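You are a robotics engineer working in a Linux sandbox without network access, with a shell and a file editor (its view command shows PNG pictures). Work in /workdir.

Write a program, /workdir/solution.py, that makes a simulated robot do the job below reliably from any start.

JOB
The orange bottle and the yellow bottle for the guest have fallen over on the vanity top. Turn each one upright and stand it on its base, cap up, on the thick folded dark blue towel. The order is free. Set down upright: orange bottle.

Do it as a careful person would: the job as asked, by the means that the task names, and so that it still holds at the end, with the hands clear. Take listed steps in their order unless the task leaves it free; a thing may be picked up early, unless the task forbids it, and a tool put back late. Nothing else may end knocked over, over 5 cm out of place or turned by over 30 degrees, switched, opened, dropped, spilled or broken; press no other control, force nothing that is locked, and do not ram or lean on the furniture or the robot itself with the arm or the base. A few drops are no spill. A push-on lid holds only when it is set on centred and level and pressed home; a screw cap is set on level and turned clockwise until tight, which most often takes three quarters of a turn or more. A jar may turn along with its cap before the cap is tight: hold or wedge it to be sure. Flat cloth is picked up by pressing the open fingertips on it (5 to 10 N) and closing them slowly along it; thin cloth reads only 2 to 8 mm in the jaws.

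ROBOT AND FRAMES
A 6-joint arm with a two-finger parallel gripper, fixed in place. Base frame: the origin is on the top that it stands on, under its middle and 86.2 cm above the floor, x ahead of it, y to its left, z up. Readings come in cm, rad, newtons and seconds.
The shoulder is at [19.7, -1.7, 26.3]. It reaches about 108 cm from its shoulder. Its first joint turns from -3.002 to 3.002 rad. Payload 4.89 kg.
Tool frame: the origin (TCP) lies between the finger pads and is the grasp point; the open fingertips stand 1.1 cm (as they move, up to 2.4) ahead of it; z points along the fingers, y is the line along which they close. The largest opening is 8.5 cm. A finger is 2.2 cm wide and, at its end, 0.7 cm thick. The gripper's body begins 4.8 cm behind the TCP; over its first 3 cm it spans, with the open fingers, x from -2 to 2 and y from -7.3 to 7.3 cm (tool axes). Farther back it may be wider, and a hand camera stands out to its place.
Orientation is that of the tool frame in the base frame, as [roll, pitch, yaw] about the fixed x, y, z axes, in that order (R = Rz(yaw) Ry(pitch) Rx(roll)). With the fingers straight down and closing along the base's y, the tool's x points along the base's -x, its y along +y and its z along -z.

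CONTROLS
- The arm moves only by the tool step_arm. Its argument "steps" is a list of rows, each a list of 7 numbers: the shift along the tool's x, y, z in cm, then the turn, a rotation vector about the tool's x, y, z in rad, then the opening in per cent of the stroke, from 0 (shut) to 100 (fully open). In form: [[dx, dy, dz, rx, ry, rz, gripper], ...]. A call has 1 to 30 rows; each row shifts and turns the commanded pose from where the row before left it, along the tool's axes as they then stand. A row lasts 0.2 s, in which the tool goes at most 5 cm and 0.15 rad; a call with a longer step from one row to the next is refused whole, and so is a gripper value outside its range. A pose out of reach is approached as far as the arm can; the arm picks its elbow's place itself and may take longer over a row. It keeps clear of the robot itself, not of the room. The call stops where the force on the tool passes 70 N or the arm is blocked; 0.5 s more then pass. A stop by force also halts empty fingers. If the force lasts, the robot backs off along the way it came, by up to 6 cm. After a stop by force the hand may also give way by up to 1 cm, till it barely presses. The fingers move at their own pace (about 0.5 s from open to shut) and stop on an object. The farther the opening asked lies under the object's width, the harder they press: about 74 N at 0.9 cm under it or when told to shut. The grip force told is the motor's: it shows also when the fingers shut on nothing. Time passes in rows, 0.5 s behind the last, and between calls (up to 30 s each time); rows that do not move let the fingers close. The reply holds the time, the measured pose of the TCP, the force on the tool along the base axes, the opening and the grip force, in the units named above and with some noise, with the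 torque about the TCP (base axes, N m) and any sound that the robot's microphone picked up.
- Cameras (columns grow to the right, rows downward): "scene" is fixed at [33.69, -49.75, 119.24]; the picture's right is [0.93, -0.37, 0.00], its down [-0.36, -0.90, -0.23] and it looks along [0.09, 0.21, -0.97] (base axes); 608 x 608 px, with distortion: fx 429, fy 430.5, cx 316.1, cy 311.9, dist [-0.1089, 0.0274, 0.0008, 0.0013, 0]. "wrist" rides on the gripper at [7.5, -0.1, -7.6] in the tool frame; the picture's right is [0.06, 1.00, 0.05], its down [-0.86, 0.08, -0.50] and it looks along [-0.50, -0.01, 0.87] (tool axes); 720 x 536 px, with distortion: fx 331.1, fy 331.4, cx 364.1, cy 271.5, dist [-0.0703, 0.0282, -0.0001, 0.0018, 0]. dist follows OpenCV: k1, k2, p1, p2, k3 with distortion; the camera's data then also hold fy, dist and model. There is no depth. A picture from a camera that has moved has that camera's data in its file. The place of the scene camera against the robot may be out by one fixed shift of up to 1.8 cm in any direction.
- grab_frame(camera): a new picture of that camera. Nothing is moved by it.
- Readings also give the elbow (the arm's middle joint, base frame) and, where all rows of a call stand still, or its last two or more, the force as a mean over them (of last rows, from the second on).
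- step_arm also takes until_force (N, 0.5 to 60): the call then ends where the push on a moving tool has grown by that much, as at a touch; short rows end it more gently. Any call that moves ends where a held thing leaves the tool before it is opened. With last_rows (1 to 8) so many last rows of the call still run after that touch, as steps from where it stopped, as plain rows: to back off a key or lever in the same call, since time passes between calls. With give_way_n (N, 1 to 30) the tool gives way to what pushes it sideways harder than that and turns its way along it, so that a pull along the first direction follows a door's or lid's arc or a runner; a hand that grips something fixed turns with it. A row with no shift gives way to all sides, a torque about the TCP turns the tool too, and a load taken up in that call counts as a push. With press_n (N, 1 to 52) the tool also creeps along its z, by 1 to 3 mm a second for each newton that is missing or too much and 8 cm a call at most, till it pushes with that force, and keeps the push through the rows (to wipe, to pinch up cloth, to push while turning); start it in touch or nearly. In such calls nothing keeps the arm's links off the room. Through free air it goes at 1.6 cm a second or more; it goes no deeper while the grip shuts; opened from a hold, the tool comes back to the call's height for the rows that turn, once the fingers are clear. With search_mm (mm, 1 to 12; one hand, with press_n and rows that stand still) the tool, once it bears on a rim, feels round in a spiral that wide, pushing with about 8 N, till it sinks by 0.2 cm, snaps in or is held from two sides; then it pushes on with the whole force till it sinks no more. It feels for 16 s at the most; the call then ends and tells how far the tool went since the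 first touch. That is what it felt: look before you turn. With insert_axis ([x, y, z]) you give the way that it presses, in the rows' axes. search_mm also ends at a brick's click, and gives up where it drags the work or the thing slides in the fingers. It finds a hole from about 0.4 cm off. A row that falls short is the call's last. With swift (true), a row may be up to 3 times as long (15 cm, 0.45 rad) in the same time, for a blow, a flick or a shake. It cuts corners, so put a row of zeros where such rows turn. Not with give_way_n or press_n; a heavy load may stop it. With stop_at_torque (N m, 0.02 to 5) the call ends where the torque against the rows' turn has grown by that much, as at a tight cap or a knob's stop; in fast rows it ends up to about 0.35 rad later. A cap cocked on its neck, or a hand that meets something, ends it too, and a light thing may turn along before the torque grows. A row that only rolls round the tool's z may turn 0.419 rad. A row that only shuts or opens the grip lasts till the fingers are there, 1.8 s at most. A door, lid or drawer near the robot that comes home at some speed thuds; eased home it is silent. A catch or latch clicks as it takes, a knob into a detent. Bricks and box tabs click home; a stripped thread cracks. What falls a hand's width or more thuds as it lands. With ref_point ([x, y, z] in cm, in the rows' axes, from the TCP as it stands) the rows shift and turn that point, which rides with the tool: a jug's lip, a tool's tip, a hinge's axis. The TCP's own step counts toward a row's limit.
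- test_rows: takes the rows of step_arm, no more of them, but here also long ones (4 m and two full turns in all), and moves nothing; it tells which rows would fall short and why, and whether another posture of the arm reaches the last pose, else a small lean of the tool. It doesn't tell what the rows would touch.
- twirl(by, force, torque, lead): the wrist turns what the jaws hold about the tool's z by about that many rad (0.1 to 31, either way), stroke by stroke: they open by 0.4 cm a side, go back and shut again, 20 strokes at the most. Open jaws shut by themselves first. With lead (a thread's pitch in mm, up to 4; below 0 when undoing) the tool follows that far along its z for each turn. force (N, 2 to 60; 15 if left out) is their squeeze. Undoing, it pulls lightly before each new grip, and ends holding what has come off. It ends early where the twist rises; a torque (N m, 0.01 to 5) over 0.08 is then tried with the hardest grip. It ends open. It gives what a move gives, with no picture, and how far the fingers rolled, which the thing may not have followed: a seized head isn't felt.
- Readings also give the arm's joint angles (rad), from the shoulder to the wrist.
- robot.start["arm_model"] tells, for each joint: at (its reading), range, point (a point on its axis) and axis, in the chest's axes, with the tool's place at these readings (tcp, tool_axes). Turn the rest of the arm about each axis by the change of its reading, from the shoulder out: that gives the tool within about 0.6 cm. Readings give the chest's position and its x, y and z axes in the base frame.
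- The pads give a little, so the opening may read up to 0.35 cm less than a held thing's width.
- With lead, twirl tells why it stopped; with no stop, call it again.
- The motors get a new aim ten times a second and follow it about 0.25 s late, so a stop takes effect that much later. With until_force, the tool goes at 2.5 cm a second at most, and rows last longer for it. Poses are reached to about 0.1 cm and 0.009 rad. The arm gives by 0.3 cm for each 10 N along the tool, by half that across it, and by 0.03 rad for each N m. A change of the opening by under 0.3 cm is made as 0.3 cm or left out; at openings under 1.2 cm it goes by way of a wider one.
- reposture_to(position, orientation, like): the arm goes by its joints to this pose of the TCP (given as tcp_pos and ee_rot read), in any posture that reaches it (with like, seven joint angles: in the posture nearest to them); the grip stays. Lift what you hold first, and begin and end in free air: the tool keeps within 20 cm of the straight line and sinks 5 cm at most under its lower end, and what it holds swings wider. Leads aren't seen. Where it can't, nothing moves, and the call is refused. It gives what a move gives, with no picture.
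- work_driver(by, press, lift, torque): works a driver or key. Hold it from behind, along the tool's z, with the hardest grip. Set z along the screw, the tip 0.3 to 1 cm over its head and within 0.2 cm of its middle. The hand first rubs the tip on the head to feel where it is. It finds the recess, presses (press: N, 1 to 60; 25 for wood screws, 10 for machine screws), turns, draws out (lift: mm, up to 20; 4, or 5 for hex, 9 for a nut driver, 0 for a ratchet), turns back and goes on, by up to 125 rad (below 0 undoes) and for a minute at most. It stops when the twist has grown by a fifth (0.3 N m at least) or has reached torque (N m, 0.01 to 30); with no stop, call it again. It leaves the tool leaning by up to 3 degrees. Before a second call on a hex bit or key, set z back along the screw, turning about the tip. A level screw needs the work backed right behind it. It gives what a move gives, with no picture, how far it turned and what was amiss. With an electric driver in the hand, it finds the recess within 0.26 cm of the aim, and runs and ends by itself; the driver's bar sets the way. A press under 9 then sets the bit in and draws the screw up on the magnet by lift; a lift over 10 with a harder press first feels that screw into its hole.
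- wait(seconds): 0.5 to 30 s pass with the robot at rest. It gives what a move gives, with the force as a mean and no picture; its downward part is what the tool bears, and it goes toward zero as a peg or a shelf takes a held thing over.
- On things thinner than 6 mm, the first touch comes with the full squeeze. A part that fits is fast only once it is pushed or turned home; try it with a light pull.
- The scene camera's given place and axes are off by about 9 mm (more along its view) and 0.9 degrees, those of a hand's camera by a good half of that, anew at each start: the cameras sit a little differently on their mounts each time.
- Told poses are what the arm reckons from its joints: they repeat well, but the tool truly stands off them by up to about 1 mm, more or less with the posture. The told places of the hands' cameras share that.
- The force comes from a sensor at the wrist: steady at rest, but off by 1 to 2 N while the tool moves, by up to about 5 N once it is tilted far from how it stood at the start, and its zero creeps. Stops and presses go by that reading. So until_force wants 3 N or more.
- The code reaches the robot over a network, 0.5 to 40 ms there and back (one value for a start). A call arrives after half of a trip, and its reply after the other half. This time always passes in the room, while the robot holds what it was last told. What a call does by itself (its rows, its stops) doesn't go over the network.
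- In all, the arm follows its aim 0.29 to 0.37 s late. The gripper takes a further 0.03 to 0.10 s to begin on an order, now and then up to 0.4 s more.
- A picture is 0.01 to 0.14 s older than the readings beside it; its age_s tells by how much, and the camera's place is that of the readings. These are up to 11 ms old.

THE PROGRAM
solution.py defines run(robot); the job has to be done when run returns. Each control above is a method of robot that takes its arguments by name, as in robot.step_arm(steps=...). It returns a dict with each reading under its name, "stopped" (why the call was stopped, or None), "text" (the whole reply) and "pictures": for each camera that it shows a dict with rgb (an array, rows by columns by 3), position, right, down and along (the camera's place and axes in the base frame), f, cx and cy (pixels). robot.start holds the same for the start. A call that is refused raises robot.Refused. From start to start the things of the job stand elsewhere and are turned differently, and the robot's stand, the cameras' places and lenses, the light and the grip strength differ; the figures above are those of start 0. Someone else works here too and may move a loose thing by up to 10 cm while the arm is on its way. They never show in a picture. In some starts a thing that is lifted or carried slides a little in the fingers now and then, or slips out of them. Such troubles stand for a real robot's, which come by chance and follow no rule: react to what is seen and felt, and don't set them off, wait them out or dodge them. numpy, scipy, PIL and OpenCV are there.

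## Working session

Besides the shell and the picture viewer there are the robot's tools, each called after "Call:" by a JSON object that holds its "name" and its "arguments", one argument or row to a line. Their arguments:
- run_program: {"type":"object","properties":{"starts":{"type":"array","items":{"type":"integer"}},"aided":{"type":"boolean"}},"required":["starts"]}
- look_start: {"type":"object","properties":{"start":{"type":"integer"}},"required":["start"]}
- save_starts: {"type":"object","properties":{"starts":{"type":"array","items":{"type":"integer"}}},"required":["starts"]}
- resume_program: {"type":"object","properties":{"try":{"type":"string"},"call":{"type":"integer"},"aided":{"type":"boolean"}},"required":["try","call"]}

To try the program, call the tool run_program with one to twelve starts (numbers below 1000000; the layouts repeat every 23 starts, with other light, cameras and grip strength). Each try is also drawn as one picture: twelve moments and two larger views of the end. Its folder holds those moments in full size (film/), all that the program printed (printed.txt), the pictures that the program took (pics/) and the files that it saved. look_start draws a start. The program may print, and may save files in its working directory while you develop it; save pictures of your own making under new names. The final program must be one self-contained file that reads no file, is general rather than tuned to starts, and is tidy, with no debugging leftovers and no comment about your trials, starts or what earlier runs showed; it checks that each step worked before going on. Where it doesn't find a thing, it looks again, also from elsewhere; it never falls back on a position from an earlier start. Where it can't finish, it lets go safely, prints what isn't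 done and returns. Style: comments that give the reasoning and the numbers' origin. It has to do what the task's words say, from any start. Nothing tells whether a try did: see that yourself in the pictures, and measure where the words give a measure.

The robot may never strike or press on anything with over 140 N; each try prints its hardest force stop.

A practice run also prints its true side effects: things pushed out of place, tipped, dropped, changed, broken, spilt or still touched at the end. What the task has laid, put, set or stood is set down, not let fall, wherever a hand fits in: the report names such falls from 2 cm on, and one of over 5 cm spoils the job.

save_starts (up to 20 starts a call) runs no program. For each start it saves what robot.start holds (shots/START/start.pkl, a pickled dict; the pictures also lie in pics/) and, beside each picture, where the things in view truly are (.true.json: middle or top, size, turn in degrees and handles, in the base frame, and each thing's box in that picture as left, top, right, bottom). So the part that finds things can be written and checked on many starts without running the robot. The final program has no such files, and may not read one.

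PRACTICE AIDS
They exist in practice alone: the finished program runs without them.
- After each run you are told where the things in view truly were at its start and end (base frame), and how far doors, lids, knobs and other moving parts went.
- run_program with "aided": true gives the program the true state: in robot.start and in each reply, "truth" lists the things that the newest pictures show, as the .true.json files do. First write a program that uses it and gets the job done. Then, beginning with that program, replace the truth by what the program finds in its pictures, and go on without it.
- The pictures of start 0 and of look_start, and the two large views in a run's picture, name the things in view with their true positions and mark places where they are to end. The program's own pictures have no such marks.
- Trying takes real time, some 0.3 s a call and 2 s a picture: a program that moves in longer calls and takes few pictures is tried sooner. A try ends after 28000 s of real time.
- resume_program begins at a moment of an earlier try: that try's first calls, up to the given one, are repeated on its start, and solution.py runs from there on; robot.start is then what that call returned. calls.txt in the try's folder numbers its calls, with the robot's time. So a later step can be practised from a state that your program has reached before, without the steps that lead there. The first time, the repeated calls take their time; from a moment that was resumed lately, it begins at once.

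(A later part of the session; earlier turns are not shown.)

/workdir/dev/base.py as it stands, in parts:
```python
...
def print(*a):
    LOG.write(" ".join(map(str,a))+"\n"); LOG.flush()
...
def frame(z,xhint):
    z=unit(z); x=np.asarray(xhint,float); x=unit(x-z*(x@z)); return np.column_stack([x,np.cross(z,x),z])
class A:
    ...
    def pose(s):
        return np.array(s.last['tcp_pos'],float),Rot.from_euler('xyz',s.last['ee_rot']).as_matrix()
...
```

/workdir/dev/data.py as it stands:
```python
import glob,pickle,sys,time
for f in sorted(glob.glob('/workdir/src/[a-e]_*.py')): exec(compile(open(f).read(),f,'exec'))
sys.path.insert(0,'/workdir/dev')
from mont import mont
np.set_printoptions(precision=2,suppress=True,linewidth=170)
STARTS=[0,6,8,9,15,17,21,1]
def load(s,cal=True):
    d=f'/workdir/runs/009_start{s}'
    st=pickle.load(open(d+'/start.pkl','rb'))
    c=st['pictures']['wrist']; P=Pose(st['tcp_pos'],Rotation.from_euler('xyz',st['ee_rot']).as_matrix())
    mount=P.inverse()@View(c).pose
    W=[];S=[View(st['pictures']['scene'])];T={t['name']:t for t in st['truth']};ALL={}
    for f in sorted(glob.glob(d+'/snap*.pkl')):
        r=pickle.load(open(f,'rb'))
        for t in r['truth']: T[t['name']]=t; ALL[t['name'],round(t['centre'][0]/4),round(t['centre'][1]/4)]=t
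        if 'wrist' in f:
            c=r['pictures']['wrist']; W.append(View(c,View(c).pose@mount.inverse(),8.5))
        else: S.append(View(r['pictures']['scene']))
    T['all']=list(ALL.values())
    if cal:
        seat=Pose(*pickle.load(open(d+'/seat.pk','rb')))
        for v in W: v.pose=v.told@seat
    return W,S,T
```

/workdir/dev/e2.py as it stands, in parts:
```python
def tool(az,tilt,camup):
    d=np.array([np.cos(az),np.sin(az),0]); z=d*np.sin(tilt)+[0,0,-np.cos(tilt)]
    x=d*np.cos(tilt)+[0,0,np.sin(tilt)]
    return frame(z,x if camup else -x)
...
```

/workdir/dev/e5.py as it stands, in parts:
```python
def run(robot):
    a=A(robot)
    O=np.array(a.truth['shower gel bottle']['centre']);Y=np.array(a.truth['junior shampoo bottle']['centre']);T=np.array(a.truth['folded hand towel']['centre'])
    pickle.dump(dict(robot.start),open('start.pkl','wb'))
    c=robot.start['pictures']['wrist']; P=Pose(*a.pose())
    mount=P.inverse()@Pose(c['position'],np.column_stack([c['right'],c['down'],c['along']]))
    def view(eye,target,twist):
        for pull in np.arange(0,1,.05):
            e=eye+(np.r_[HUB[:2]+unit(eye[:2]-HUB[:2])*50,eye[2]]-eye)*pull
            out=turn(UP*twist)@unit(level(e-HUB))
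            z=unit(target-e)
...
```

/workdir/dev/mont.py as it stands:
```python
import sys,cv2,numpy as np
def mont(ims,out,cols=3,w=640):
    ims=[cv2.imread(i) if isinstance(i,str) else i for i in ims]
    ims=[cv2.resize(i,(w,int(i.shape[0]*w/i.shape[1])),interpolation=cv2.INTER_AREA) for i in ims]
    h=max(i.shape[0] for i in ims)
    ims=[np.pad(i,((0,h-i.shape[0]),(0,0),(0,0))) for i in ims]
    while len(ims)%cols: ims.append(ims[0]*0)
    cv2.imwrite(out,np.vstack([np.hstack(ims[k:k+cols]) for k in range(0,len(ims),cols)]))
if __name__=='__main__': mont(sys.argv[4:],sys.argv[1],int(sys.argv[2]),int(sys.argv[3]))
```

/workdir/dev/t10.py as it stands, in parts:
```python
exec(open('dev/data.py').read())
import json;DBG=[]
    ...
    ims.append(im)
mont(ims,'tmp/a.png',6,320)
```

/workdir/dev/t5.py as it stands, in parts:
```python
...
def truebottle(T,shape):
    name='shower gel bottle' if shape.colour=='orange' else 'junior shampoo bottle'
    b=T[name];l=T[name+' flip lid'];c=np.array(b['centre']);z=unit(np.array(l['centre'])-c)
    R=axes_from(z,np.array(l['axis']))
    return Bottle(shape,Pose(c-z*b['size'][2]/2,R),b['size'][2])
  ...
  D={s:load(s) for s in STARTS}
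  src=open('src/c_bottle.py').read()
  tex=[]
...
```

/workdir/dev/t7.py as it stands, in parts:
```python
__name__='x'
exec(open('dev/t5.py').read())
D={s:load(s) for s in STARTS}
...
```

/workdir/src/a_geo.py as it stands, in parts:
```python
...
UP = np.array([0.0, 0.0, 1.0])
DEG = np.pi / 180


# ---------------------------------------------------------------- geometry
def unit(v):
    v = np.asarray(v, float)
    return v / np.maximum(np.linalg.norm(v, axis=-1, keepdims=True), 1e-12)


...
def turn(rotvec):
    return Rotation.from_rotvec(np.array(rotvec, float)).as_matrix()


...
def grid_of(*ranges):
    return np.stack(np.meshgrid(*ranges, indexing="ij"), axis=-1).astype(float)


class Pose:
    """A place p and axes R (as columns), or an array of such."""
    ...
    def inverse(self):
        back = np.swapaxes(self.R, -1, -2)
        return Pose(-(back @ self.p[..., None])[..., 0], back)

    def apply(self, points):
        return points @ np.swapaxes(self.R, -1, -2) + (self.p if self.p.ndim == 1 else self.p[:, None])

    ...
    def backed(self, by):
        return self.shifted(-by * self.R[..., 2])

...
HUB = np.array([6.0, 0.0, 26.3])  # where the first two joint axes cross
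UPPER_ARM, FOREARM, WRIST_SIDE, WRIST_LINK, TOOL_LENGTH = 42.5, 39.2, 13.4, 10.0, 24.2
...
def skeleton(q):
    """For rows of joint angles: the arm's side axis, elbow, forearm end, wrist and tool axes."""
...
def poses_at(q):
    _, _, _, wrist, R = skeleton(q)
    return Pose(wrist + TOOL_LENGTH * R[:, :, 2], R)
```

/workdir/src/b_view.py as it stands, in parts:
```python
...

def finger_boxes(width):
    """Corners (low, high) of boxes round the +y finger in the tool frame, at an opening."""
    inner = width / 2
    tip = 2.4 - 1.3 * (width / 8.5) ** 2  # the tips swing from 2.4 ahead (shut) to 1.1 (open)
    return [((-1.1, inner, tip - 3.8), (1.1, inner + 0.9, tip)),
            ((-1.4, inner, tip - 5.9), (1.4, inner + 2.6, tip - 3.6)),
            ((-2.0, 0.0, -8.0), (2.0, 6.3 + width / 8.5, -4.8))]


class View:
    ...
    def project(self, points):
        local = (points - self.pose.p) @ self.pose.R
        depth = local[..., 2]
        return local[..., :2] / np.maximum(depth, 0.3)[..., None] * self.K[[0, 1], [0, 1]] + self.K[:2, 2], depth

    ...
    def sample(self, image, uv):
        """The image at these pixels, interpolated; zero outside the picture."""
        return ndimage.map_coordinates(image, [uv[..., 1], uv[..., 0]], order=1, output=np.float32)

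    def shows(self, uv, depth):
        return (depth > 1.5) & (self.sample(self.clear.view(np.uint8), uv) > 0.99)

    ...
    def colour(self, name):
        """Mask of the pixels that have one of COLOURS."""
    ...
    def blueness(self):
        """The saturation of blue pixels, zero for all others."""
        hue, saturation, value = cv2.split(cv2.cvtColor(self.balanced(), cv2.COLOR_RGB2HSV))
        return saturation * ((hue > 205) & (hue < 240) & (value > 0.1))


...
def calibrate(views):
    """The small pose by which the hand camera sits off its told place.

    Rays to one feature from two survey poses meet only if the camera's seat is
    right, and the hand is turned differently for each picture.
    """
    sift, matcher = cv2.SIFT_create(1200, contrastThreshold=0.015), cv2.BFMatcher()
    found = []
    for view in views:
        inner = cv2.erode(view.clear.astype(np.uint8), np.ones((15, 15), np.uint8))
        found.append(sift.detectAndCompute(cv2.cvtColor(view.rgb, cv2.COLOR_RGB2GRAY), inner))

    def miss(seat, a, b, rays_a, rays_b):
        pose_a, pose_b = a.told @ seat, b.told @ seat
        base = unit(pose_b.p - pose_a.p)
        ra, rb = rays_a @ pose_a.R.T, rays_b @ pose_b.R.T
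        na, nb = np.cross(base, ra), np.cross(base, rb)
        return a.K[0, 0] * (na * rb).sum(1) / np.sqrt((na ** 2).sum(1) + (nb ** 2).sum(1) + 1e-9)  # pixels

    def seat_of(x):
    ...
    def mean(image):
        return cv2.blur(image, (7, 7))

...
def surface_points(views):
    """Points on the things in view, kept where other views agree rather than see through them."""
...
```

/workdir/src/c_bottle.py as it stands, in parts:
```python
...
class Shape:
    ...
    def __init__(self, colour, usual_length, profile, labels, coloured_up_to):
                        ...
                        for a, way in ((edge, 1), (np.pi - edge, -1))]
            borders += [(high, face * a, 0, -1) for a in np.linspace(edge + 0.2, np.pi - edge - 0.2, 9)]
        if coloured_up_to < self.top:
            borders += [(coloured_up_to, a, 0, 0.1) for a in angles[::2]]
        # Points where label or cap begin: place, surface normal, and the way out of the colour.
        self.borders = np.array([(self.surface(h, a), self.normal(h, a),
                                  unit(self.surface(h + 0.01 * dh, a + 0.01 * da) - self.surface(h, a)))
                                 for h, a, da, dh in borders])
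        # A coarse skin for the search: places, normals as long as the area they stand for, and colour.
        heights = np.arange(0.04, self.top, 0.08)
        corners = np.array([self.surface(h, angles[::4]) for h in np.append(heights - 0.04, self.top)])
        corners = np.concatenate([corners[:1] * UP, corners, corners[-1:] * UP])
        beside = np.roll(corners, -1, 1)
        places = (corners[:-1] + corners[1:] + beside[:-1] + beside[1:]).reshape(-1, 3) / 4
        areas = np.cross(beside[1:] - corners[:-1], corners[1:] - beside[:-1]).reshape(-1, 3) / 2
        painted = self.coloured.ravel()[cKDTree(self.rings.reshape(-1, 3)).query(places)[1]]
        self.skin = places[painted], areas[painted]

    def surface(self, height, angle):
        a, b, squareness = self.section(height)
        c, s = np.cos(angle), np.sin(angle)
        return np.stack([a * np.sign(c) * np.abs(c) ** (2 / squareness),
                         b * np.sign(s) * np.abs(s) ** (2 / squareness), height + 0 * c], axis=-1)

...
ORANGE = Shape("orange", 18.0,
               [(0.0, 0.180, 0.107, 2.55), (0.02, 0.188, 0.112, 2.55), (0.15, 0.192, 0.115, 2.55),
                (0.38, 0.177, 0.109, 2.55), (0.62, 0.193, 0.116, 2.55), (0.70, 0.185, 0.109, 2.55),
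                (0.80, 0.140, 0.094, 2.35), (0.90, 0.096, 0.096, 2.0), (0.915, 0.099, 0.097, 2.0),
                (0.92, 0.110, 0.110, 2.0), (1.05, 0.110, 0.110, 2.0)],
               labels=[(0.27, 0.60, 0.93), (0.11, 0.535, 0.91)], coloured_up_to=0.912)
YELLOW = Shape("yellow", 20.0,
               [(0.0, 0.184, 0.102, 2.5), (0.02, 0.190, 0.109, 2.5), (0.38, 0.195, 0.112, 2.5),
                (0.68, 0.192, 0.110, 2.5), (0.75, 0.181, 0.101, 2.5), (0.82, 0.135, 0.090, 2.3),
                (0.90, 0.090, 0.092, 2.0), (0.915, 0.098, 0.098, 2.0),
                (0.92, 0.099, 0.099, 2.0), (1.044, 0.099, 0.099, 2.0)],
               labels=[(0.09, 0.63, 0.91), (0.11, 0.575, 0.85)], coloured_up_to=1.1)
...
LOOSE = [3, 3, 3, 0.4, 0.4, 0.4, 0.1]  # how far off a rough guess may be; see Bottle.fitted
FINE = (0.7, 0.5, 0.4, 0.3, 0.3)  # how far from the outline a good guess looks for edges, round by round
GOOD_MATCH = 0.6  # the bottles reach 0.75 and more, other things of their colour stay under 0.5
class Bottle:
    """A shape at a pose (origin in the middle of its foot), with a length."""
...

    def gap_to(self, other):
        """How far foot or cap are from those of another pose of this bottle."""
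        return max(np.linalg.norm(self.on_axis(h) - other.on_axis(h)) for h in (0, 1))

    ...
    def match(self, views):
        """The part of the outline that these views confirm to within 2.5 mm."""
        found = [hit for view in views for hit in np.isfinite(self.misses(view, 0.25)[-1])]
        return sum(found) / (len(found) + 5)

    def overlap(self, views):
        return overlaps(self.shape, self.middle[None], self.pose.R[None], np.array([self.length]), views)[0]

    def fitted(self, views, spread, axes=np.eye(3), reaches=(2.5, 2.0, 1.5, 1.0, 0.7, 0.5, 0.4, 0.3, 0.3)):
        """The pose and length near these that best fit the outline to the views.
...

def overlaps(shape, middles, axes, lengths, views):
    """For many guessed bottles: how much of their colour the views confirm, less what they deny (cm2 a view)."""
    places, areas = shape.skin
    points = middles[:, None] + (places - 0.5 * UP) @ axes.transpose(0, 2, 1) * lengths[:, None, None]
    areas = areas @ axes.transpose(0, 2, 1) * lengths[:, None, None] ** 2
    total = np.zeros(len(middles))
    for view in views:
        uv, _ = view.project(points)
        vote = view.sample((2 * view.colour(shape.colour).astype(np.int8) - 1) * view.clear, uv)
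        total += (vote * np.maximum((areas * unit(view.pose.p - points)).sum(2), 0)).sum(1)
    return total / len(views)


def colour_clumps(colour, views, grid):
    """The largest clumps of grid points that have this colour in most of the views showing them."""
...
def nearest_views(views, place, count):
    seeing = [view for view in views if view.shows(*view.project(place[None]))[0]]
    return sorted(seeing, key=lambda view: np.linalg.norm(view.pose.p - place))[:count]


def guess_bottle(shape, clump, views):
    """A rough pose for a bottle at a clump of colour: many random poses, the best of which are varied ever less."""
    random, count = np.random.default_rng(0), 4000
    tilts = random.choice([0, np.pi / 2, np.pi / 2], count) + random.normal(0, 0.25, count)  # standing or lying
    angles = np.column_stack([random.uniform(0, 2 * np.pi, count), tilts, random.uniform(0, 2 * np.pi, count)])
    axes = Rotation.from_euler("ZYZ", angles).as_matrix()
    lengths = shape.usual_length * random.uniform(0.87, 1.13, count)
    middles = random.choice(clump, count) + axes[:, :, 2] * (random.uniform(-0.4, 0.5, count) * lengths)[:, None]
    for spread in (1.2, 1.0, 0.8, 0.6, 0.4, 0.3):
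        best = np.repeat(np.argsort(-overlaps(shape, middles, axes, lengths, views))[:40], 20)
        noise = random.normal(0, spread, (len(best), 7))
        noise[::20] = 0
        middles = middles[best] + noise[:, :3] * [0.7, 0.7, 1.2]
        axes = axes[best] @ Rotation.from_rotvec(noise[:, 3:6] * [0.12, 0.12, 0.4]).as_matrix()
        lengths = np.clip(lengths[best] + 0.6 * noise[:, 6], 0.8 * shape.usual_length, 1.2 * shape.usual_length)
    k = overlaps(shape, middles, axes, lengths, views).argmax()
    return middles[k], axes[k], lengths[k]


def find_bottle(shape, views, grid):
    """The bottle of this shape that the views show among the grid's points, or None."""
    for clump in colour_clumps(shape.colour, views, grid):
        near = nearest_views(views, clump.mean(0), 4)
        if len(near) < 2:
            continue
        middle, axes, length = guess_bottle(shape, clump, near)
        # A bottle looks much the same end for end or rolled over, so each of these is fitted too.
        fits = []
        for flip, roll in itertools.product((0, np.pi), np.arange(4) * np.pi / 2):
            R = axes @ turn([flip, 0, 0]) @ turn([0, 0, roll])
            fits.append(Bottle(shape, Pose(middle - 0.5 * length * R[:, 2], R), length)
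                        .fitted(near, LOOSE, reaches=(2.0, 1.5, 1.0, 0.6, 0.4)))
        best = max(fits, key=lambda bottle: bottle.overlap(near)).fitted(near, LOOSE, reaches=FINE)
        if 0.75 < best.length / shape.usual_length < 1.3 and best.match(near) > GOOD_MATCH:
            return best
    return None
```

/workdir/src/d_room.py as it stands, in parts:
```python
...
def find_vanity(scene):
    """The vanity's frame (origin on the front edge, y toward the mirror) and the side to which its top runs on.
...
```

```bash
cd /workdir && python - <<'E'
s=open('src/c_bottle.py').read()
s=s.replace('''    for clump in colour_clumps(shape.colour, views, grid):
''','''    found = []
    for clump in colour_clumps(shape.colour, views, grid):
        if any(np.linalg.norm(clump.mean(0) - bottle.middle) < 0.5 * bottle.length for _, bottle in found):
            continue
''')
s=s.replace('''        if 0.75 < best.length / shape.usual_length < 1.3 and best.match(near) > GOOD_MATCH:
            return best
    return None
''','''        match, overlap = best.match(near), best.overlap(near)
        if 0.78 < best.length / shape.usual_length < 1.22 and match > GOOD_MATCH and overlap > 12:
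            found.append((match * overlap, best))
    return max(found, key=lambda entry: entry[0])[1] if found else None
''')
s=s.replace('''    def gap_to(self''','''    def balls(self):
        """Balls (x, y, z, radius) that fill the bottle, in its own frame."""
        body = [(x, 0, h, 0.115) for x in (-0.08, 0.08) for h in np.linspace(0.08, 0.7, 6)]
        return np.array(body + [(0, 0, h, 0.115) for h in (0.83, 0.96)]) * self.length

    def gap_to(self''')
open('src/c_bottle.py','w').write(s)
E
cat >> src/d_room.py <<'E'


class Towel:
    """The folded towel: pose (origin in the middle of its top, x along it), half sizes and its blue's saturation."""

    THICKNESS = 5.5  # as measured by touch; a bottle sinks in by about half of that

    def __init__(self, pose, half, blue):
        self.pose, self.half, self.blue = pose, np.asarray(half), blue

    def inside(self, points):
        """How far these points are inside the towel's rim, seen from above."""
        return (self.half - np.abs(self.pose.inverse().apply(points)[..., :2])).min(-1)


def find_towel(views, cells):
    """The towel among these 0.5 cm cells at half its height, or None: the only broad patch of deep blue.

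    The brush is narrow, and the face cloth is paler and cut up by white stripes.
    """
    blue, weight = np.zeros(cells.shape[:2]), np.full(cells.shape[:2], 1e-30)
    for view in views:
        uv, depth = view.project(cells)
        steep = view.shows(uv, depth) * unit(view.pose.p - cells)[..., 2] ** 20  # views from right above count most
        blue += steep * view.sample(view.blueness(), uv)
        weight += steep
    blue = (blue / weight).astype(np.float32)
    broad = cv2.erode(cv2.blur(blue, (5, 5)), cv2.getStructuringElement(cv2.MORPH_ELLIPSE, (15, 15)), borderValue=0)
    core = np.unravel_index(broad.argmax(), broad.shape)
    if broad[core] < 0.4:
        return None
    patches, _ = ndimage.label(ndimage.binary_opening(blue > 0.8 * broad[core], np.ones((7, 7))))
    towel = cells[patches == patches[core]]
    middle, size, angle = cv2.minAreaRect(towel[:, :2].astype(np.float32))
    if size[0] < size[1]:
        size, angle = size[::-1], angle + 90
    if not (17 < size[0] < 31 and 12 < size[1] < 22):  # it measures about 24 by 17
        return None
    top = Pose([*middle, towel[0, 2] + Towel.THICKNESS / 2], turn(UP * angle * DEG))
    return Towel(top, np.array(size) / 2, broad[core])


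def hand_balls(camera, width):
    """Balls (x, y, z, radius) that fill the hand and its camera, in the tool frame; the fingers come first."""
    inner, tip = width / 2, finger_tip(width)
    balls = [(x, sign * (inner + 0.45), tip - back, 0.5)
             for x in (-0.6, 0.6) for sign in (1, -1) for back in (0.45, 2.2)]
    balls += [(0, sign * (inner + 1.3), tip - 4.8, 1.4) for sign in (1, -1)]
    balls += [(0, y * (4.3 + width / 8.5), -6.6, 2.1) for y in (-1, -0.5, 0, 0.5, 1)]
    balls += [(0, 0, z, 4.0) for z in (-10.3, -14.0)]
    balls += [(-4.4, y, z, 1.5) for y in (-0.8, 0.8) for z in (-9.6, -11.6)]  # the cable box
    body = camera.backed(2.2).p
    return np.array(balls + [(*body, 2.2), (5.2, 0, body[2] - 0.5, 1.8)])


FINGER_BALLS = 10


def placed(poses, balls):
    """Balls given in a frame, as they stand at each of these poses of that frame."""
    centres = poses.apply(balls[:, :3])
    return np.concatenate([centres, np.broadcast_to(balls[:, 3:], centres[..., :1].shape)], axis=-1)


def arm_balls(q):
    """Balls that fill the arm at rows of joint angles: shoulder and upper arm, elbow and forearm, wrist."""
    side, elbow, cuff, wrist, R = skeleton(q)
    knuckle = cuff + WRIST_SIDE * side

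    def chain(a, b, count, radius):
        centres = np.linspace(a, b, count, axis=1)
        return np.concatenate([centres, np.full_like(centres[..., :1], radius)], axis=2)

    upper = [chain(HUB + 0 * side, HUB + 14.5 * side, 3, 6.3), chain(HUB + 13.8 * side, elbow + 13.8 * side, 8, 5.3)]
    fore = [chain(elbow + 14.5 * side, elbow + 2 * side, 3, 6.3), chain(elbow, cuff, 9, 4.0)]
    hand = [chain(cuff - side, knuckle, 4, 4.4), chain(knuckle - 0.25 * (wrist - knuckle), wrist, 4, 4.4),
            chain(wrist - 2.5 * R[:, :, 2], wrist + 7 * R[:, :, 2], 3, 4.4)]
    return [np.concatenate(part, axis=1) for part in (upper, fore, hand)]


def ball_gaps(a, b):
    """For each row, the smallest gap between two sets of balls."""
    square = (a[..., :3] ** 2).sum(-1)[..., None] + (b[..., :3] ** 2).sum(-1)[..., None, :]
    square = square - 2 * a[..., :3] @ np.swapaxes(b[..., :3], -1, -2)
    return (np.sqrt(np.maximum(square, 0)) - a[..., 3, None] - b[..., None, :, 3]).min((-1, -2))


def box_gaps(balls, low, high):
    """For each row, the smallest gap between a set of balls and a box."""
    beyond = np.maximum(np.subtract(low, balls[..., :3]), balls[..., :3] - high)
    return (np.linalg.norm(np.maximum(beyond, 0), axis=-1) + np.minimum(beyond.max(-1), 0) - balls[..., 3]).min(-1)


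def tightness(gap, wanted):
    """0 with the wanted gap, 1 at a touch, and steeply more for an overlap."""
    return np.maximum(1 - gap / wanted, 0) ** 2 + 8 * np.maximum(-gap, 0)


class Room:
    """What is known of the vanity and the things on it."""

    MIRROR = 55.0  # the mirror cabinet begins no nearer than this behind the front edge
    # The robot's own stand, as boxes: the plate, the pole on it, and the arm's foot.
    STAND = [((-12.5, -21.3, 0), (15.3, 14, 10)), ((-11, -20, 0), (-5.4, -14.4, 150)), ((0, -6, 0), (12, 6, 22))]

    def __init__(self, scene, camera):
        self.vanity, self.side = find_vanity(scene)
        self.camera = camera
        self.table = 0.0
        self.towel = None
        self.bottles = {}
        self.field = None

    def at(self, points):
        """Places given as: along the top away from the robot, behind the front edge, above the base."""
        return self.vanity.apply(np.asarray(points, float) * [self.side, 1, 1])

    def local(self, points):
        return self.vanity.inverse().apply(points) * [self.side, 1, 1]

    def map(self, points):
        """Take the surface points that are neither towel nor bottle for the tops of things to keep clear of."""
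        points = points[points[:, 2] > self.table + 2]
        if self.towel:
            points = points[(self.towel.inside(points) < -2) | (points[:, 2] > self.towel.pose.p[2] + 2.5)]
        for bottle in self.bottles.values():
            balls = placed(bottle.pose, bottle.balls())
            points = points[(cdist(points, balls[:, :3]) - balls[:, 3]).min(1) > 2.5]
        self.corner, shape = np.array([-20, -10, 0]), (160, 80, 45)
        cells = np.round(self.local(points) - self.corner).astype(int)
        cells = cells[((cells >= 0) & (cells < shape)).all(1)]
        self.tops = np.full(shape[:2], -1)
        np.maximum.at(self.tops, tuple(cells[:, :2].T), cells[:, 2])
        self.field = ndimage.distance_transform_edt(np.arange(shape[2]) > self.tops[..., None])

    def thing_gaps(self, balls):
        if self.field is None:  # unseen so far: anything may stand there, up to the height of a spray bottle
            return (balls[..., 2] - balls[..., 3]).min(-1) - 28
        cells = np.moveaxis(self.local(balls[..., :3]) - self.corner, -1, 0)
        return (ndimage.map_coordinates(self.field, cells, order=1, cval=20) - balls[..., 3]).min(-1)

    def crowding(self, q, width, bottle=None, hold=None):
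        """How tight it is for the arm at rows of joint angles.

        The hand may touch the given bottle. With hold (the tool's pose in the bottle's frame) it carries it.
        """
        tools = poses_at(q)
        upper, fore, wrist = arm_balls(q)
        hand = placed(tools, hand_balls(self.camera, width))
        ends = hand
        if hold is not None:
            ends = np.concatenate([hand, placed(tools @ hold.inverse(), bottle.balls())], axis=1)
        moving = np.concatenate([ends, wrist, fore], axis=1)
        solid = np.concatenate([hand[:, FINGER_BALLS:], wrist], axis=1)
        local, radii = self.local(moving[..., :3]), moving[..., 3]
        gaps = [(self.thing_gaps(moving), 4.0),
                ((solid[..., 2] - solid[..., 3]).min(1) - self.table, 2.5),
                ((self.MIRROR - local[..., 1] - radii).min(1) + 2, 4.0),
                ((local[..., 0] - radii).min(1) + 22, 4.0),  # a side wall may stand right behind the robot
                (np.min([box_gaps(moving, *box) for box in self.STAND], axis=0), 2.0),
                (ball_gaps(np.concatenate([ends, wrist], axis=1), upper), 3.0),
                (ball_gaps(ends, fore), 1.5)]
        for other in self.bottles.values():
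            if bottle is None or other.shape is not bottle.shape:
                whole = np.concatenate([moving, upper], axis=1)
                gaps.append((ball_gaps(whole, placed(other.pose, other.balls())) - 0.5, 3.5))
        cost = sum(tightness(*gap) for gap in gaps)
        if self.towel:  # it is soft, so grazing it is only untidy
            parts = np.concatenate([hand, wrist], axis=1)
            parts = np.concatenate([self.towel.pose.inverse().apply(parts[..., :3]), parts[..., 3:]], axis=2)
            cost += 0.5 * tightness(box_gaps(parts, [*-self.towel.half, -20], [*self.towel.half, 0]) + 1, 2.0)
        return cost
E
python - <<'E'
s=open('/workdir/src/b_view.py').read()
s=s.replace('''def finger_boxes(width):''','''def finger_tip(width):
    """How far the fingertips stand ahead of the TCP: they swing from 2.4 (shut) to 1.1 (open)."""
    return 2.4 - 1.3 * (width / OPEN) ** 2


def finger_boxes(width):''').replace('''    inner = width / 2
    tip = 2.4 - 1.3 * (width / 8.5) ** 2  # the tips swing from 2.4 ahead (shut) to 1.1 (open)
''','''    inner, tip = width / 2, finger_tip(width)
''')
open('/workdir/src/b_view.py','w').write(s)
s=open('/workdir/src/a_geo.py').read()
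s=s.replace("DEG = np.pi / 180\n","DEG = np.pi / 180\nOPEN = 8.5  # the gripper's largest opening\n")
open('/workdir/src/a_geo.py','w').write(s)
E
cat > dev/t3.py <<'E'
exec(open('dev/data.py').read())
ims=[];R={}
for s in STARTS:
    W,S,T=load(s);t=time.time();V=W[:9]
    room=Room(S[0],W[0].tool.inverse()@W[0].pose)
    P=surface_points(V);z=P[abs(P[:,2])<2.5,2]
    tb=[t['foot_top_z'][0] for t in T['all'] if t['name']=='scrubbing brush']
    room.table=np.percentile(z,25)
    room.towel=tw=find_towel(V,room.at(grid_of(np.arange(0,110,.5),np.arange(-6,50,.5),[room.table+2.75])[:,:,0]))
    g=room.at(grid_of(np.arange(-5,120,1.5),np.arange(-3,54,1.5),np.arange(1,32,1.5)))
    room.bottles={sh:find_bottle(sh,V,g) for sh in (ORANGE,YELLOW)}
    room.map(P);tt=T['folded hand towel']
    on=P[tw.inside(P)>3,2]
    print(s,'%.1fs'%(time.time()-t),np.percentile(z,[10,25,50]),tb,'towel',tw.pose.p-tt['centre'],tw.half*2,tt['size'],round(np.degrees(np.arctan2(tw.pose.R[1,0],tw.pose.R[0,0]))),tt.get('turn'),len(on),np.median(on),tt.get('foot_top_z'))
    R[s]=dict(vanity=(room.vanity.p,room.vanity.R),side=room.side,camera=(room.camera.p,room.camera.R),table=room.table,towel=(tw.pose.p,tw.pose.R,tw.half,tw.blue),bottles=[(b.pose.p,b.pose.R,b.length) for b in room.bottles.values()],P=P)
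    h=room.tops
    im=cv2.applyColorMap(np.clip((h+2)*8,0,255).astype(np.uint8),cv2.COLORMAP_TURBO);im[h==-1]=90
    im=cv2.resize(im,None,fx=5,fy=5,interpolation=cv2.INTER_NEAREST)
    for t in T['all']:
        if 'foot_top_z' in t and t['foot_top_z'][1]>4:
            c=(room.local(np.array(t['centre']))-room.corner)*5
            cv2.putText(im,'%.0f'%t['foot_top_z'][1],(int(c[1]),int(c[0])),0,.45,(255,255,255),1)
    ims.append(im)
pickle.dump(R,open('tmp/rooms.pkl','wb'))
mont(ims,'tmp/a.png',4,400)
E
python dev/t3.py
```

```text
Traceback (most recent call last):
  File "/workdir/dev/t3.py", line 14, in <module>
    print(s,'%.1fs'%(time.time()-t),np.percentile(z,[10,25,50]),tb,'towel',tw.pose.p-tt['centre'],tw.half*2,tt['size'],round(np.degrees(np.arctan2(tw.pose.R[1,0],tw.pose.R[0,0]))),tt.get('turn'),len(on),np.median(on),tt.get('foot_top_z'))
                                                                                                            ~~^^^^^^^^
KeyError: 'size'
```

View /workdir/tmp/a.png

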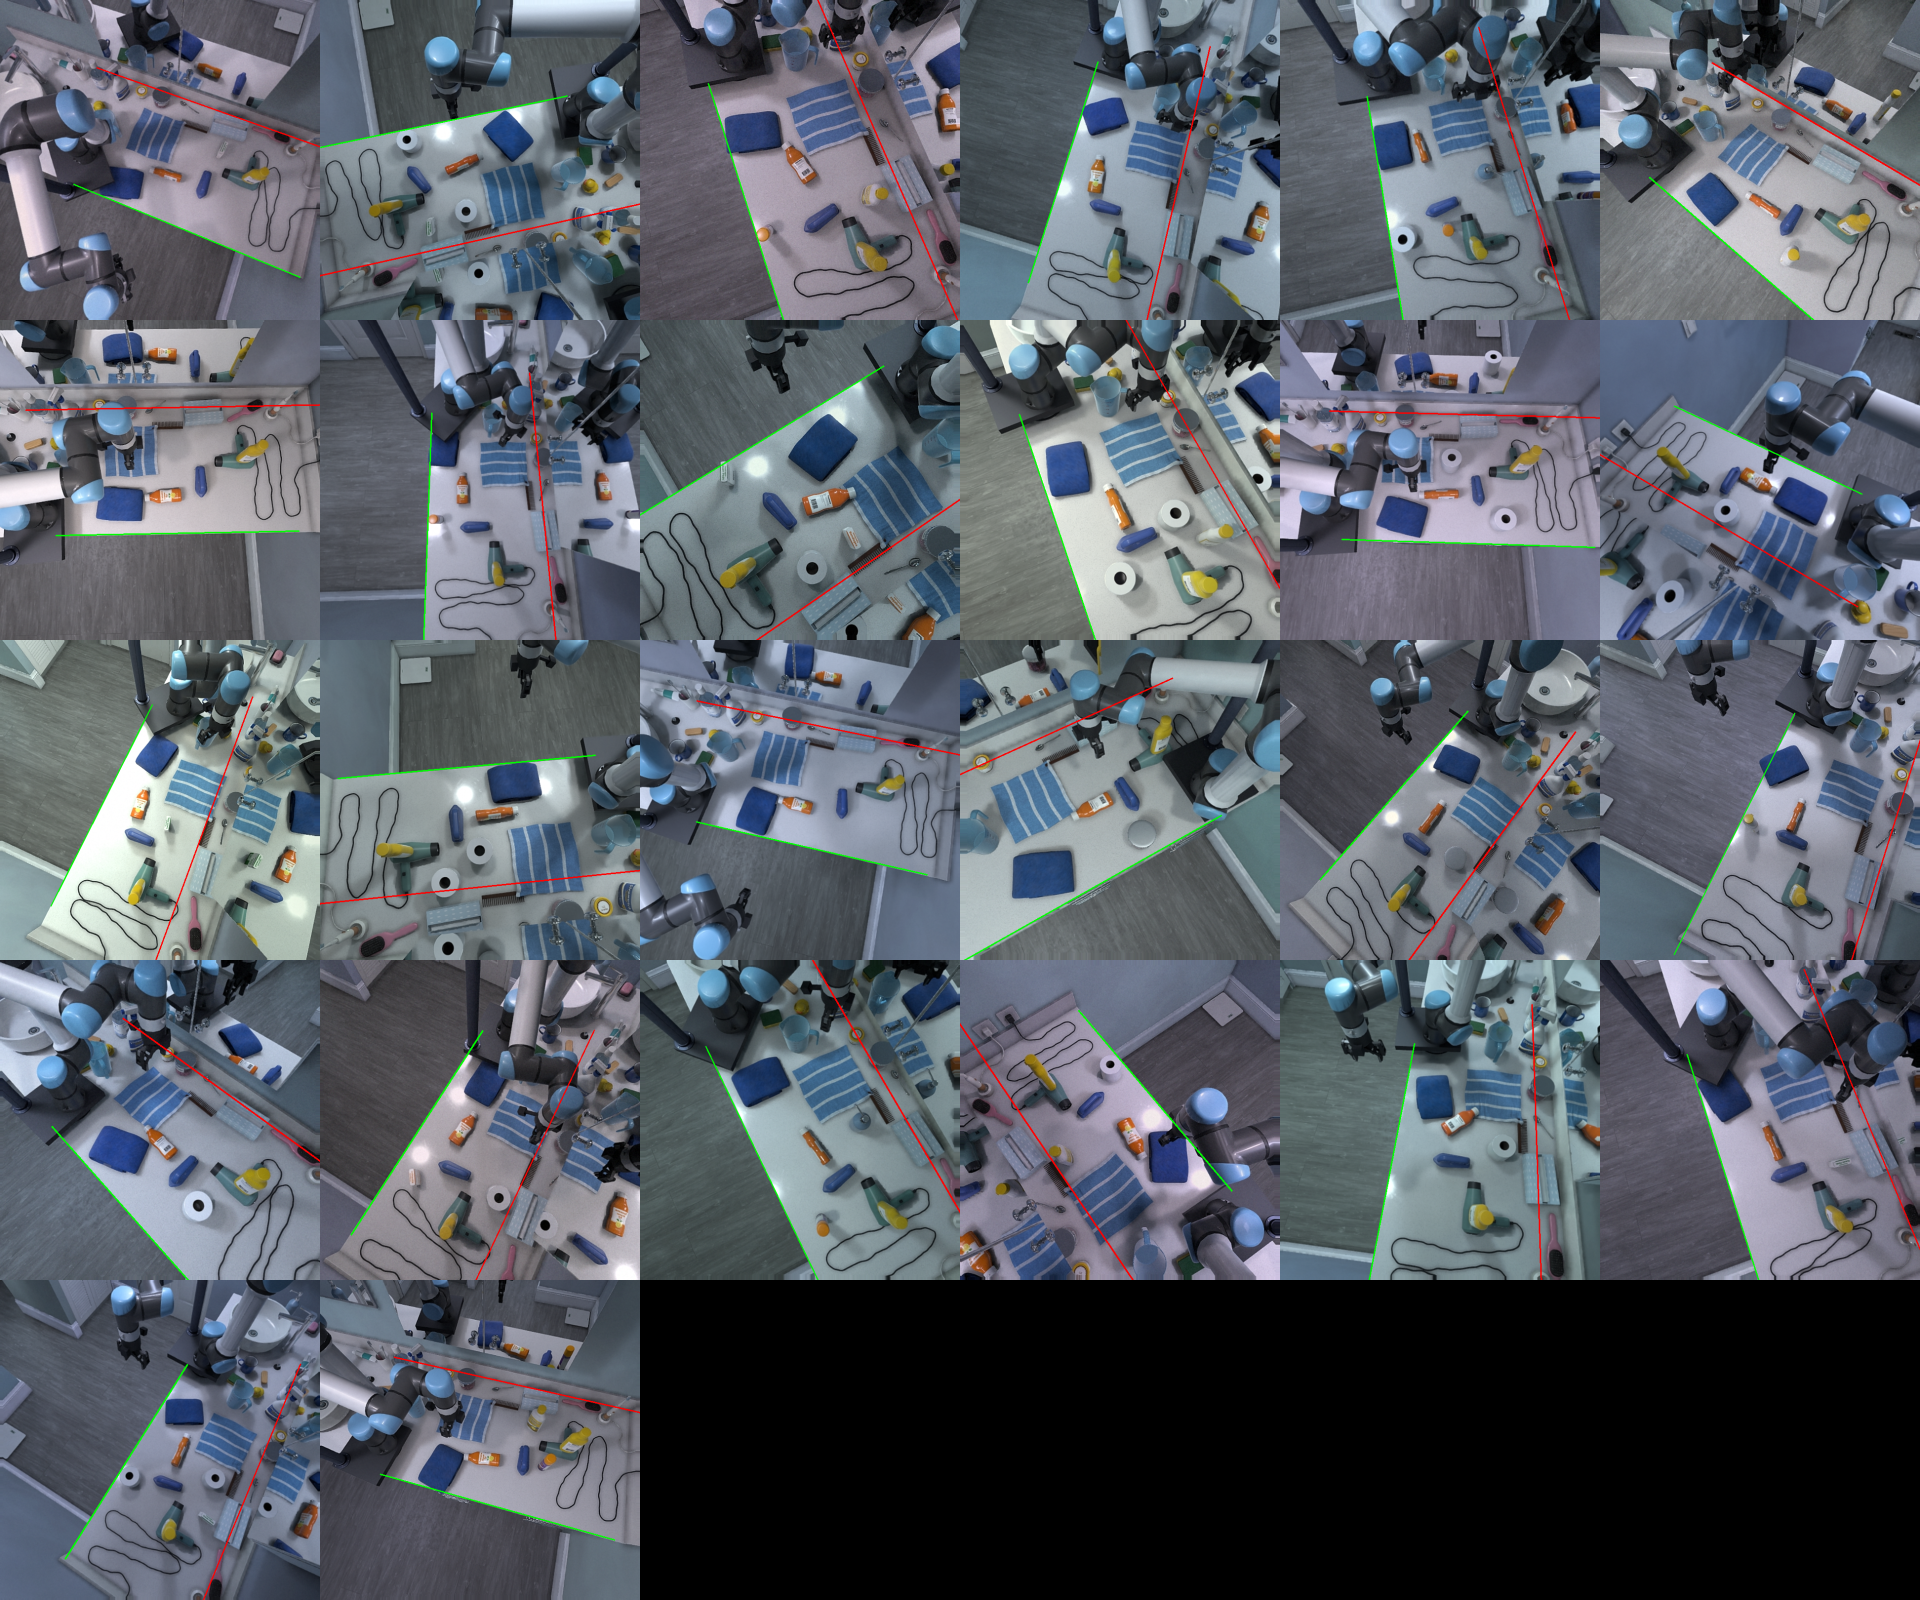

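```bash
cd /workdir && sed -i "s/tt\['size'\]/{k:v for k,v in tt.items() if k not in ('name','centre','box','boxes')} if s==0 else ''/; s/,tt.get('turn')//; s/,tt.get('foot_top_z')//" dev/t3.py && python dev/t3.py | cut -c1-700 && python dev/mont.py tmp/b.png 1 1100 tmp/a.png
```

```text
0 5.9s [-0.32  0.02  0.41] [-0.2] towel [ 1.45 -0.6   3.22] [19.32 16.73] {'corners': [[2.9, -23.7, 4.0], [23.5, -35.5, 4.0], [31.8, -21.1, 4.0], [11.3, -9.2, 4.0]], 'top_z': 5.2} 147 7797 4.634249508380897
6 8.0s [-0.9  -0.66 -0.14] [-0.7] towel [ 0.27 -0.1   2.94] [22.85 17.21]  171 9466 4.415898889303207
8 6.8s [-0.92 -0.68 -0.24] [-0.7] towel [ 0.43 -0.08  3.02] [22.31 16.49]  20 5971 4.315647415816784
9 6.0s [-1.02 -0.82 -0.4 ] [-0.9] towel [0.03 0.29 2.98] [23.44 17.26]  165 10968 4.1950925793498755
15 6.6s [-0.12  0.16  0.5 ] [0.0] towel [-0.43  0.16  3.06] [23.5  18.03]  159 2678 5.292426779866219
17 6.8s [-0.65 -0.36  0.03] [-0.5] towel [0.19 0.19 3.24] [21.51 15.94]  147 10733 4.1244543343782425Traceback (most recent call last):
  File "/workdir/dev/t3.py", line 12, in <module>
    room.map(P);tt=T['folded hand towel']
    ~~~~~~~~^^^
  File "/workdir/src/d_room.py", line 159, in map
    balls = placed(bottle.pose, bottle.balls())
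                   ^^^^^^^^^^^
AttributeError: 'NoneType' object has no attribute 'pose'
```

```bash
cd /workdir && cat > dev/t8.py <<'E'
__name__='x'
exec(open('dev/t5.py').read())
W,S,T=load(21);V=W[:9];room=Room(S[0],None)
g=room.at(grid_of(np.arange(-5,120,1.5),np.arange(-3,54,1.5),np.arange(1,32,1.5)))
for sh in (ORANGE,YELLOW):
    t=truebottle(T,sh);print(t.middle,t.axis,t.length)
    for c in colour_clumps(sh.colour,V,g):
        n=nearest_views(V,c.mean(0),4);print(len(c),c.mean(0),[V.index(v) for v in n])
        if len(n)>1:
            m,R,L=guess_bottle(sh,c,n);print('  ',m,R[:,2],L,overlaps(sh,m[None],R[None],np.array([L]),n),t.overlap(n))
E
python dev/t8.py
```

```text
[55.6 13.2  2. ] [-1.    0.07  0.  ] 20.3
89 [63.03 12.62  4.44] [4, 5, 3, 6]
   [54.76 13.15  2.61] [-0.99  0.11  0.1 ] 20.172014221877443 [43.15] 21.444941861184553
98 [50.66 13.39  5.1 ] [3, 1, 2, 4]
   [58.66 12.46  2.55] [ 1.   -0.06 -0.06] 19.5344346848939 [43.8] 24.17497061862681
167 [93.19 22.93 12.27] [8, 6, 7, 5]
   [93.15 25.63 11.31] [-0.1  -0.93  0.36] 16.976816282973004 [18.25] 16.11525636817111
[100.2  35.1  19.6] [-0.01  0.01  1.  ] 22.6
841 [106.84  39.02  16.26] [8, 7]
   [105.18  37.66  15.09] [0.45 0.15 0.88] 22.92476350291196 [74.76] 67.72736095072327
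4 [61.03 13.33  4.  ] [4, 3, 5, 2]
   [60.61 13.   -4.48] [ 0.04 -0.01  1.  ] 16.0 [-8.44] 0.0
1 [ 3.93 14.87  7.  ] [1, 0]
   [ 5.25 23.06 17.3 ] [0.79 0.53 0.32] 21.017022401275998 [0.39] 0.0
```

```bash
cd /workdir && cat >> dev/t8.py <<'E'
sh=ORANGE;t=truebottle(T,sh);c=colour_clumps(sh.colour,V,g)[0];n=nearest_views(V,c.mean(0),4);m,R,L=guess_bottle(sh,c,n)
ims=[]
for b in (t,Bottle(sh,Pose(m-R[:,2]*L/2,R),L)):
  for v in n[:2]:
    p=b.pose.apply(sh.skin[0]*b.length);f=((sh.skin[1]@b.pose.R.T)*unit(v.pose.p-p)).sum(1)*b.length**2
    im=v.rgb[:,:,::-1].copy();im[v.colour('orange')>0]=(0,0,255);cc=v.project(t.middle)[0];k=2
    im=cv2.warpAffine(im,np.array([[k,0,200-k*cc[0]],[0,k,250-k*cc[1]]]),(400,500))
    for a,w in zip(v.project(p)[0],f):
        if w>0: cv2.circle(im,tuple(((a-cc)*k+[200,250]).astype(int)),int(1+2*w**.5),(0,255,0),-1)
    ims.append(im);print(f[f>0].sum(),b.overlap([v]))
mont(ims,'tmp/a.png',4,400)
E
python dev/t8.py | tail -4
```

```text
77.25574764626118 25.13132874922335
76.11527407705981 23.98604750521425
76.08663496433671 42.855639728789285
77.28980606515373 47.84948727477524
```

View /workdir/tmp/a.png

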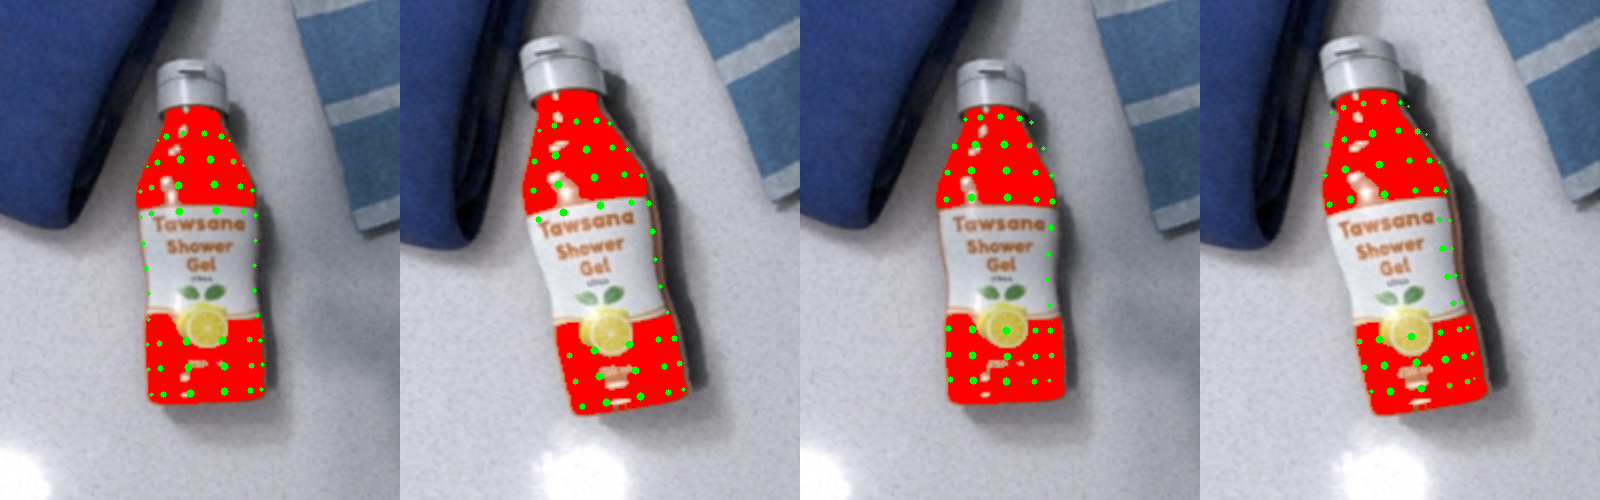

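```bash
cd /workdir && python - <<'E'
s=open('src/c_bottle.py').read()
i=s.index("        # A coarse skin for the search");j=s.index("    def surface(self")
s=s[:i]+'''        self.coarse_skin, self.fine_skin = self.skin(13, 12), self.skin(42, 48)

    def skin(self, rows, columns):
        """The coloured patches of the surface: their places, and normals as long as their areas."""
        angles = np.linspace(0, 2 * np.pi, columns, endpoint=False)
        corners = np.array([self.surface(h, angles) for h in np.linspace(0, self.top, rows + 1)])
        corners = np.concatenate([corners[:1] * UP, corners, corners[-1:] * UP])
        beside = np.roll(corners, -1, 1)
        places = (corners[:-1] + corners[1:] + beside[:-1] + beside[1:]).reshape(-1, 3) / 4
        areas = np.cross(beside[1:] - corners[:-1], corners[1:] - beside[:-1]).reshape(-1, 3) / 2
        coloured = self.coloured.ravel()[cKDTree(self.rings.reshape(-1, 3)).query(places)[1]]
        return places[coloured], areas[coloured]

'''+s[j:]
s=s.replace("def overlaps(shape, middles, axes, lengths, views):","def overlaps(colour, skin, middles, axes, lengths, views):").replace("places, areas = shape.skin","places, areas = skin").replace("(2 * view.colour(shape.colour)","(2 * view.colour(colour)")
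s=s.replace("""        return overlaps(self.shape, self.middle[None], self.pose.R[None], np.array([self.length]), views)[0]""","""        return overlaps(self.shape.colour, self.shape.fine_skin,
                        self.middle[None], self.pose.R[None], np.array([self.length]), views)[0]""")
s=s.replace("np.argsort(-overlaps(shape, middles, axes, lengths, views))[:40], 20)","np.argsort(-overlaps(shape.colour, shape.coarse_skin, middles, axes, lengths, views))[:40], 20)")
s=s.replace("k = overlaps(shape, middles","k = overlaps(shape.colour, shape.coarse_skin, middles")
s=s.replace("key=lambda bottle: bottle.overlap(near)).fitted(near, LOOSE, reaches=FINE)","key=lambda fit: fit.overlap(near) * fit.match(near)).fitted(near, LOOSE, reaches=FINE)")
open('src/c_bottle.py','w').write(s)
s=open('dev/t3.py').read()
s=s.replace("exec(open('dev/data.py').read())","__name__='x'\nexec(open('dev/t5.py').read())").replace("find_bottle(sh,V,g) for","find_bottle(sh,V,g) or print('none') or truebottle(T,sh) for")
i=s.index("    print(s,");j=s.index("    R[s]")
s=s[:i]+"    print(s,[(b.gap_to(truebottle(T,sh)).round(2),b.overlap(nearest_views(V,b.middle,4)).round(),round(b.match(nearest_views(V,b.middle,4)),2)) for sh,b in room.bottles.items()].__repr__().replace('np.float64',''))\n"+s[j:]
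open('dev/t3.py','w').write(s)
E
python dev/t3.py && python dev/mont.py tmp/b.png 1 1300 tmp/a.png
```

```text
0 [((0.54), (35.0), (0.79)), ((0.32), (43.0), (0.8))]
6 [((0.61), (32.0), (0.87)), ((0.25), (50.0), (0.81))]
8 [((0.89), (27.0), (0.93)), ((0.35), (35.0), (0.75))]
9 [((2.15), (32.0), (0.63)), ((0.44), (52.0), (0.81))]
15 [((0.73), (26.0), (0.77)), ((0.26), (46.0), (0.79))]
17 [((1.32), (24.0), (0.73)), ((0.36), (31.0), (0.76))]
21 [((0.76), (42.0), (0.85)), ((0.52), (62.0), (0.77))]
1 [((0.38), (38.0), (0.73)), ((0.32), (49.0), (0.79))]
```

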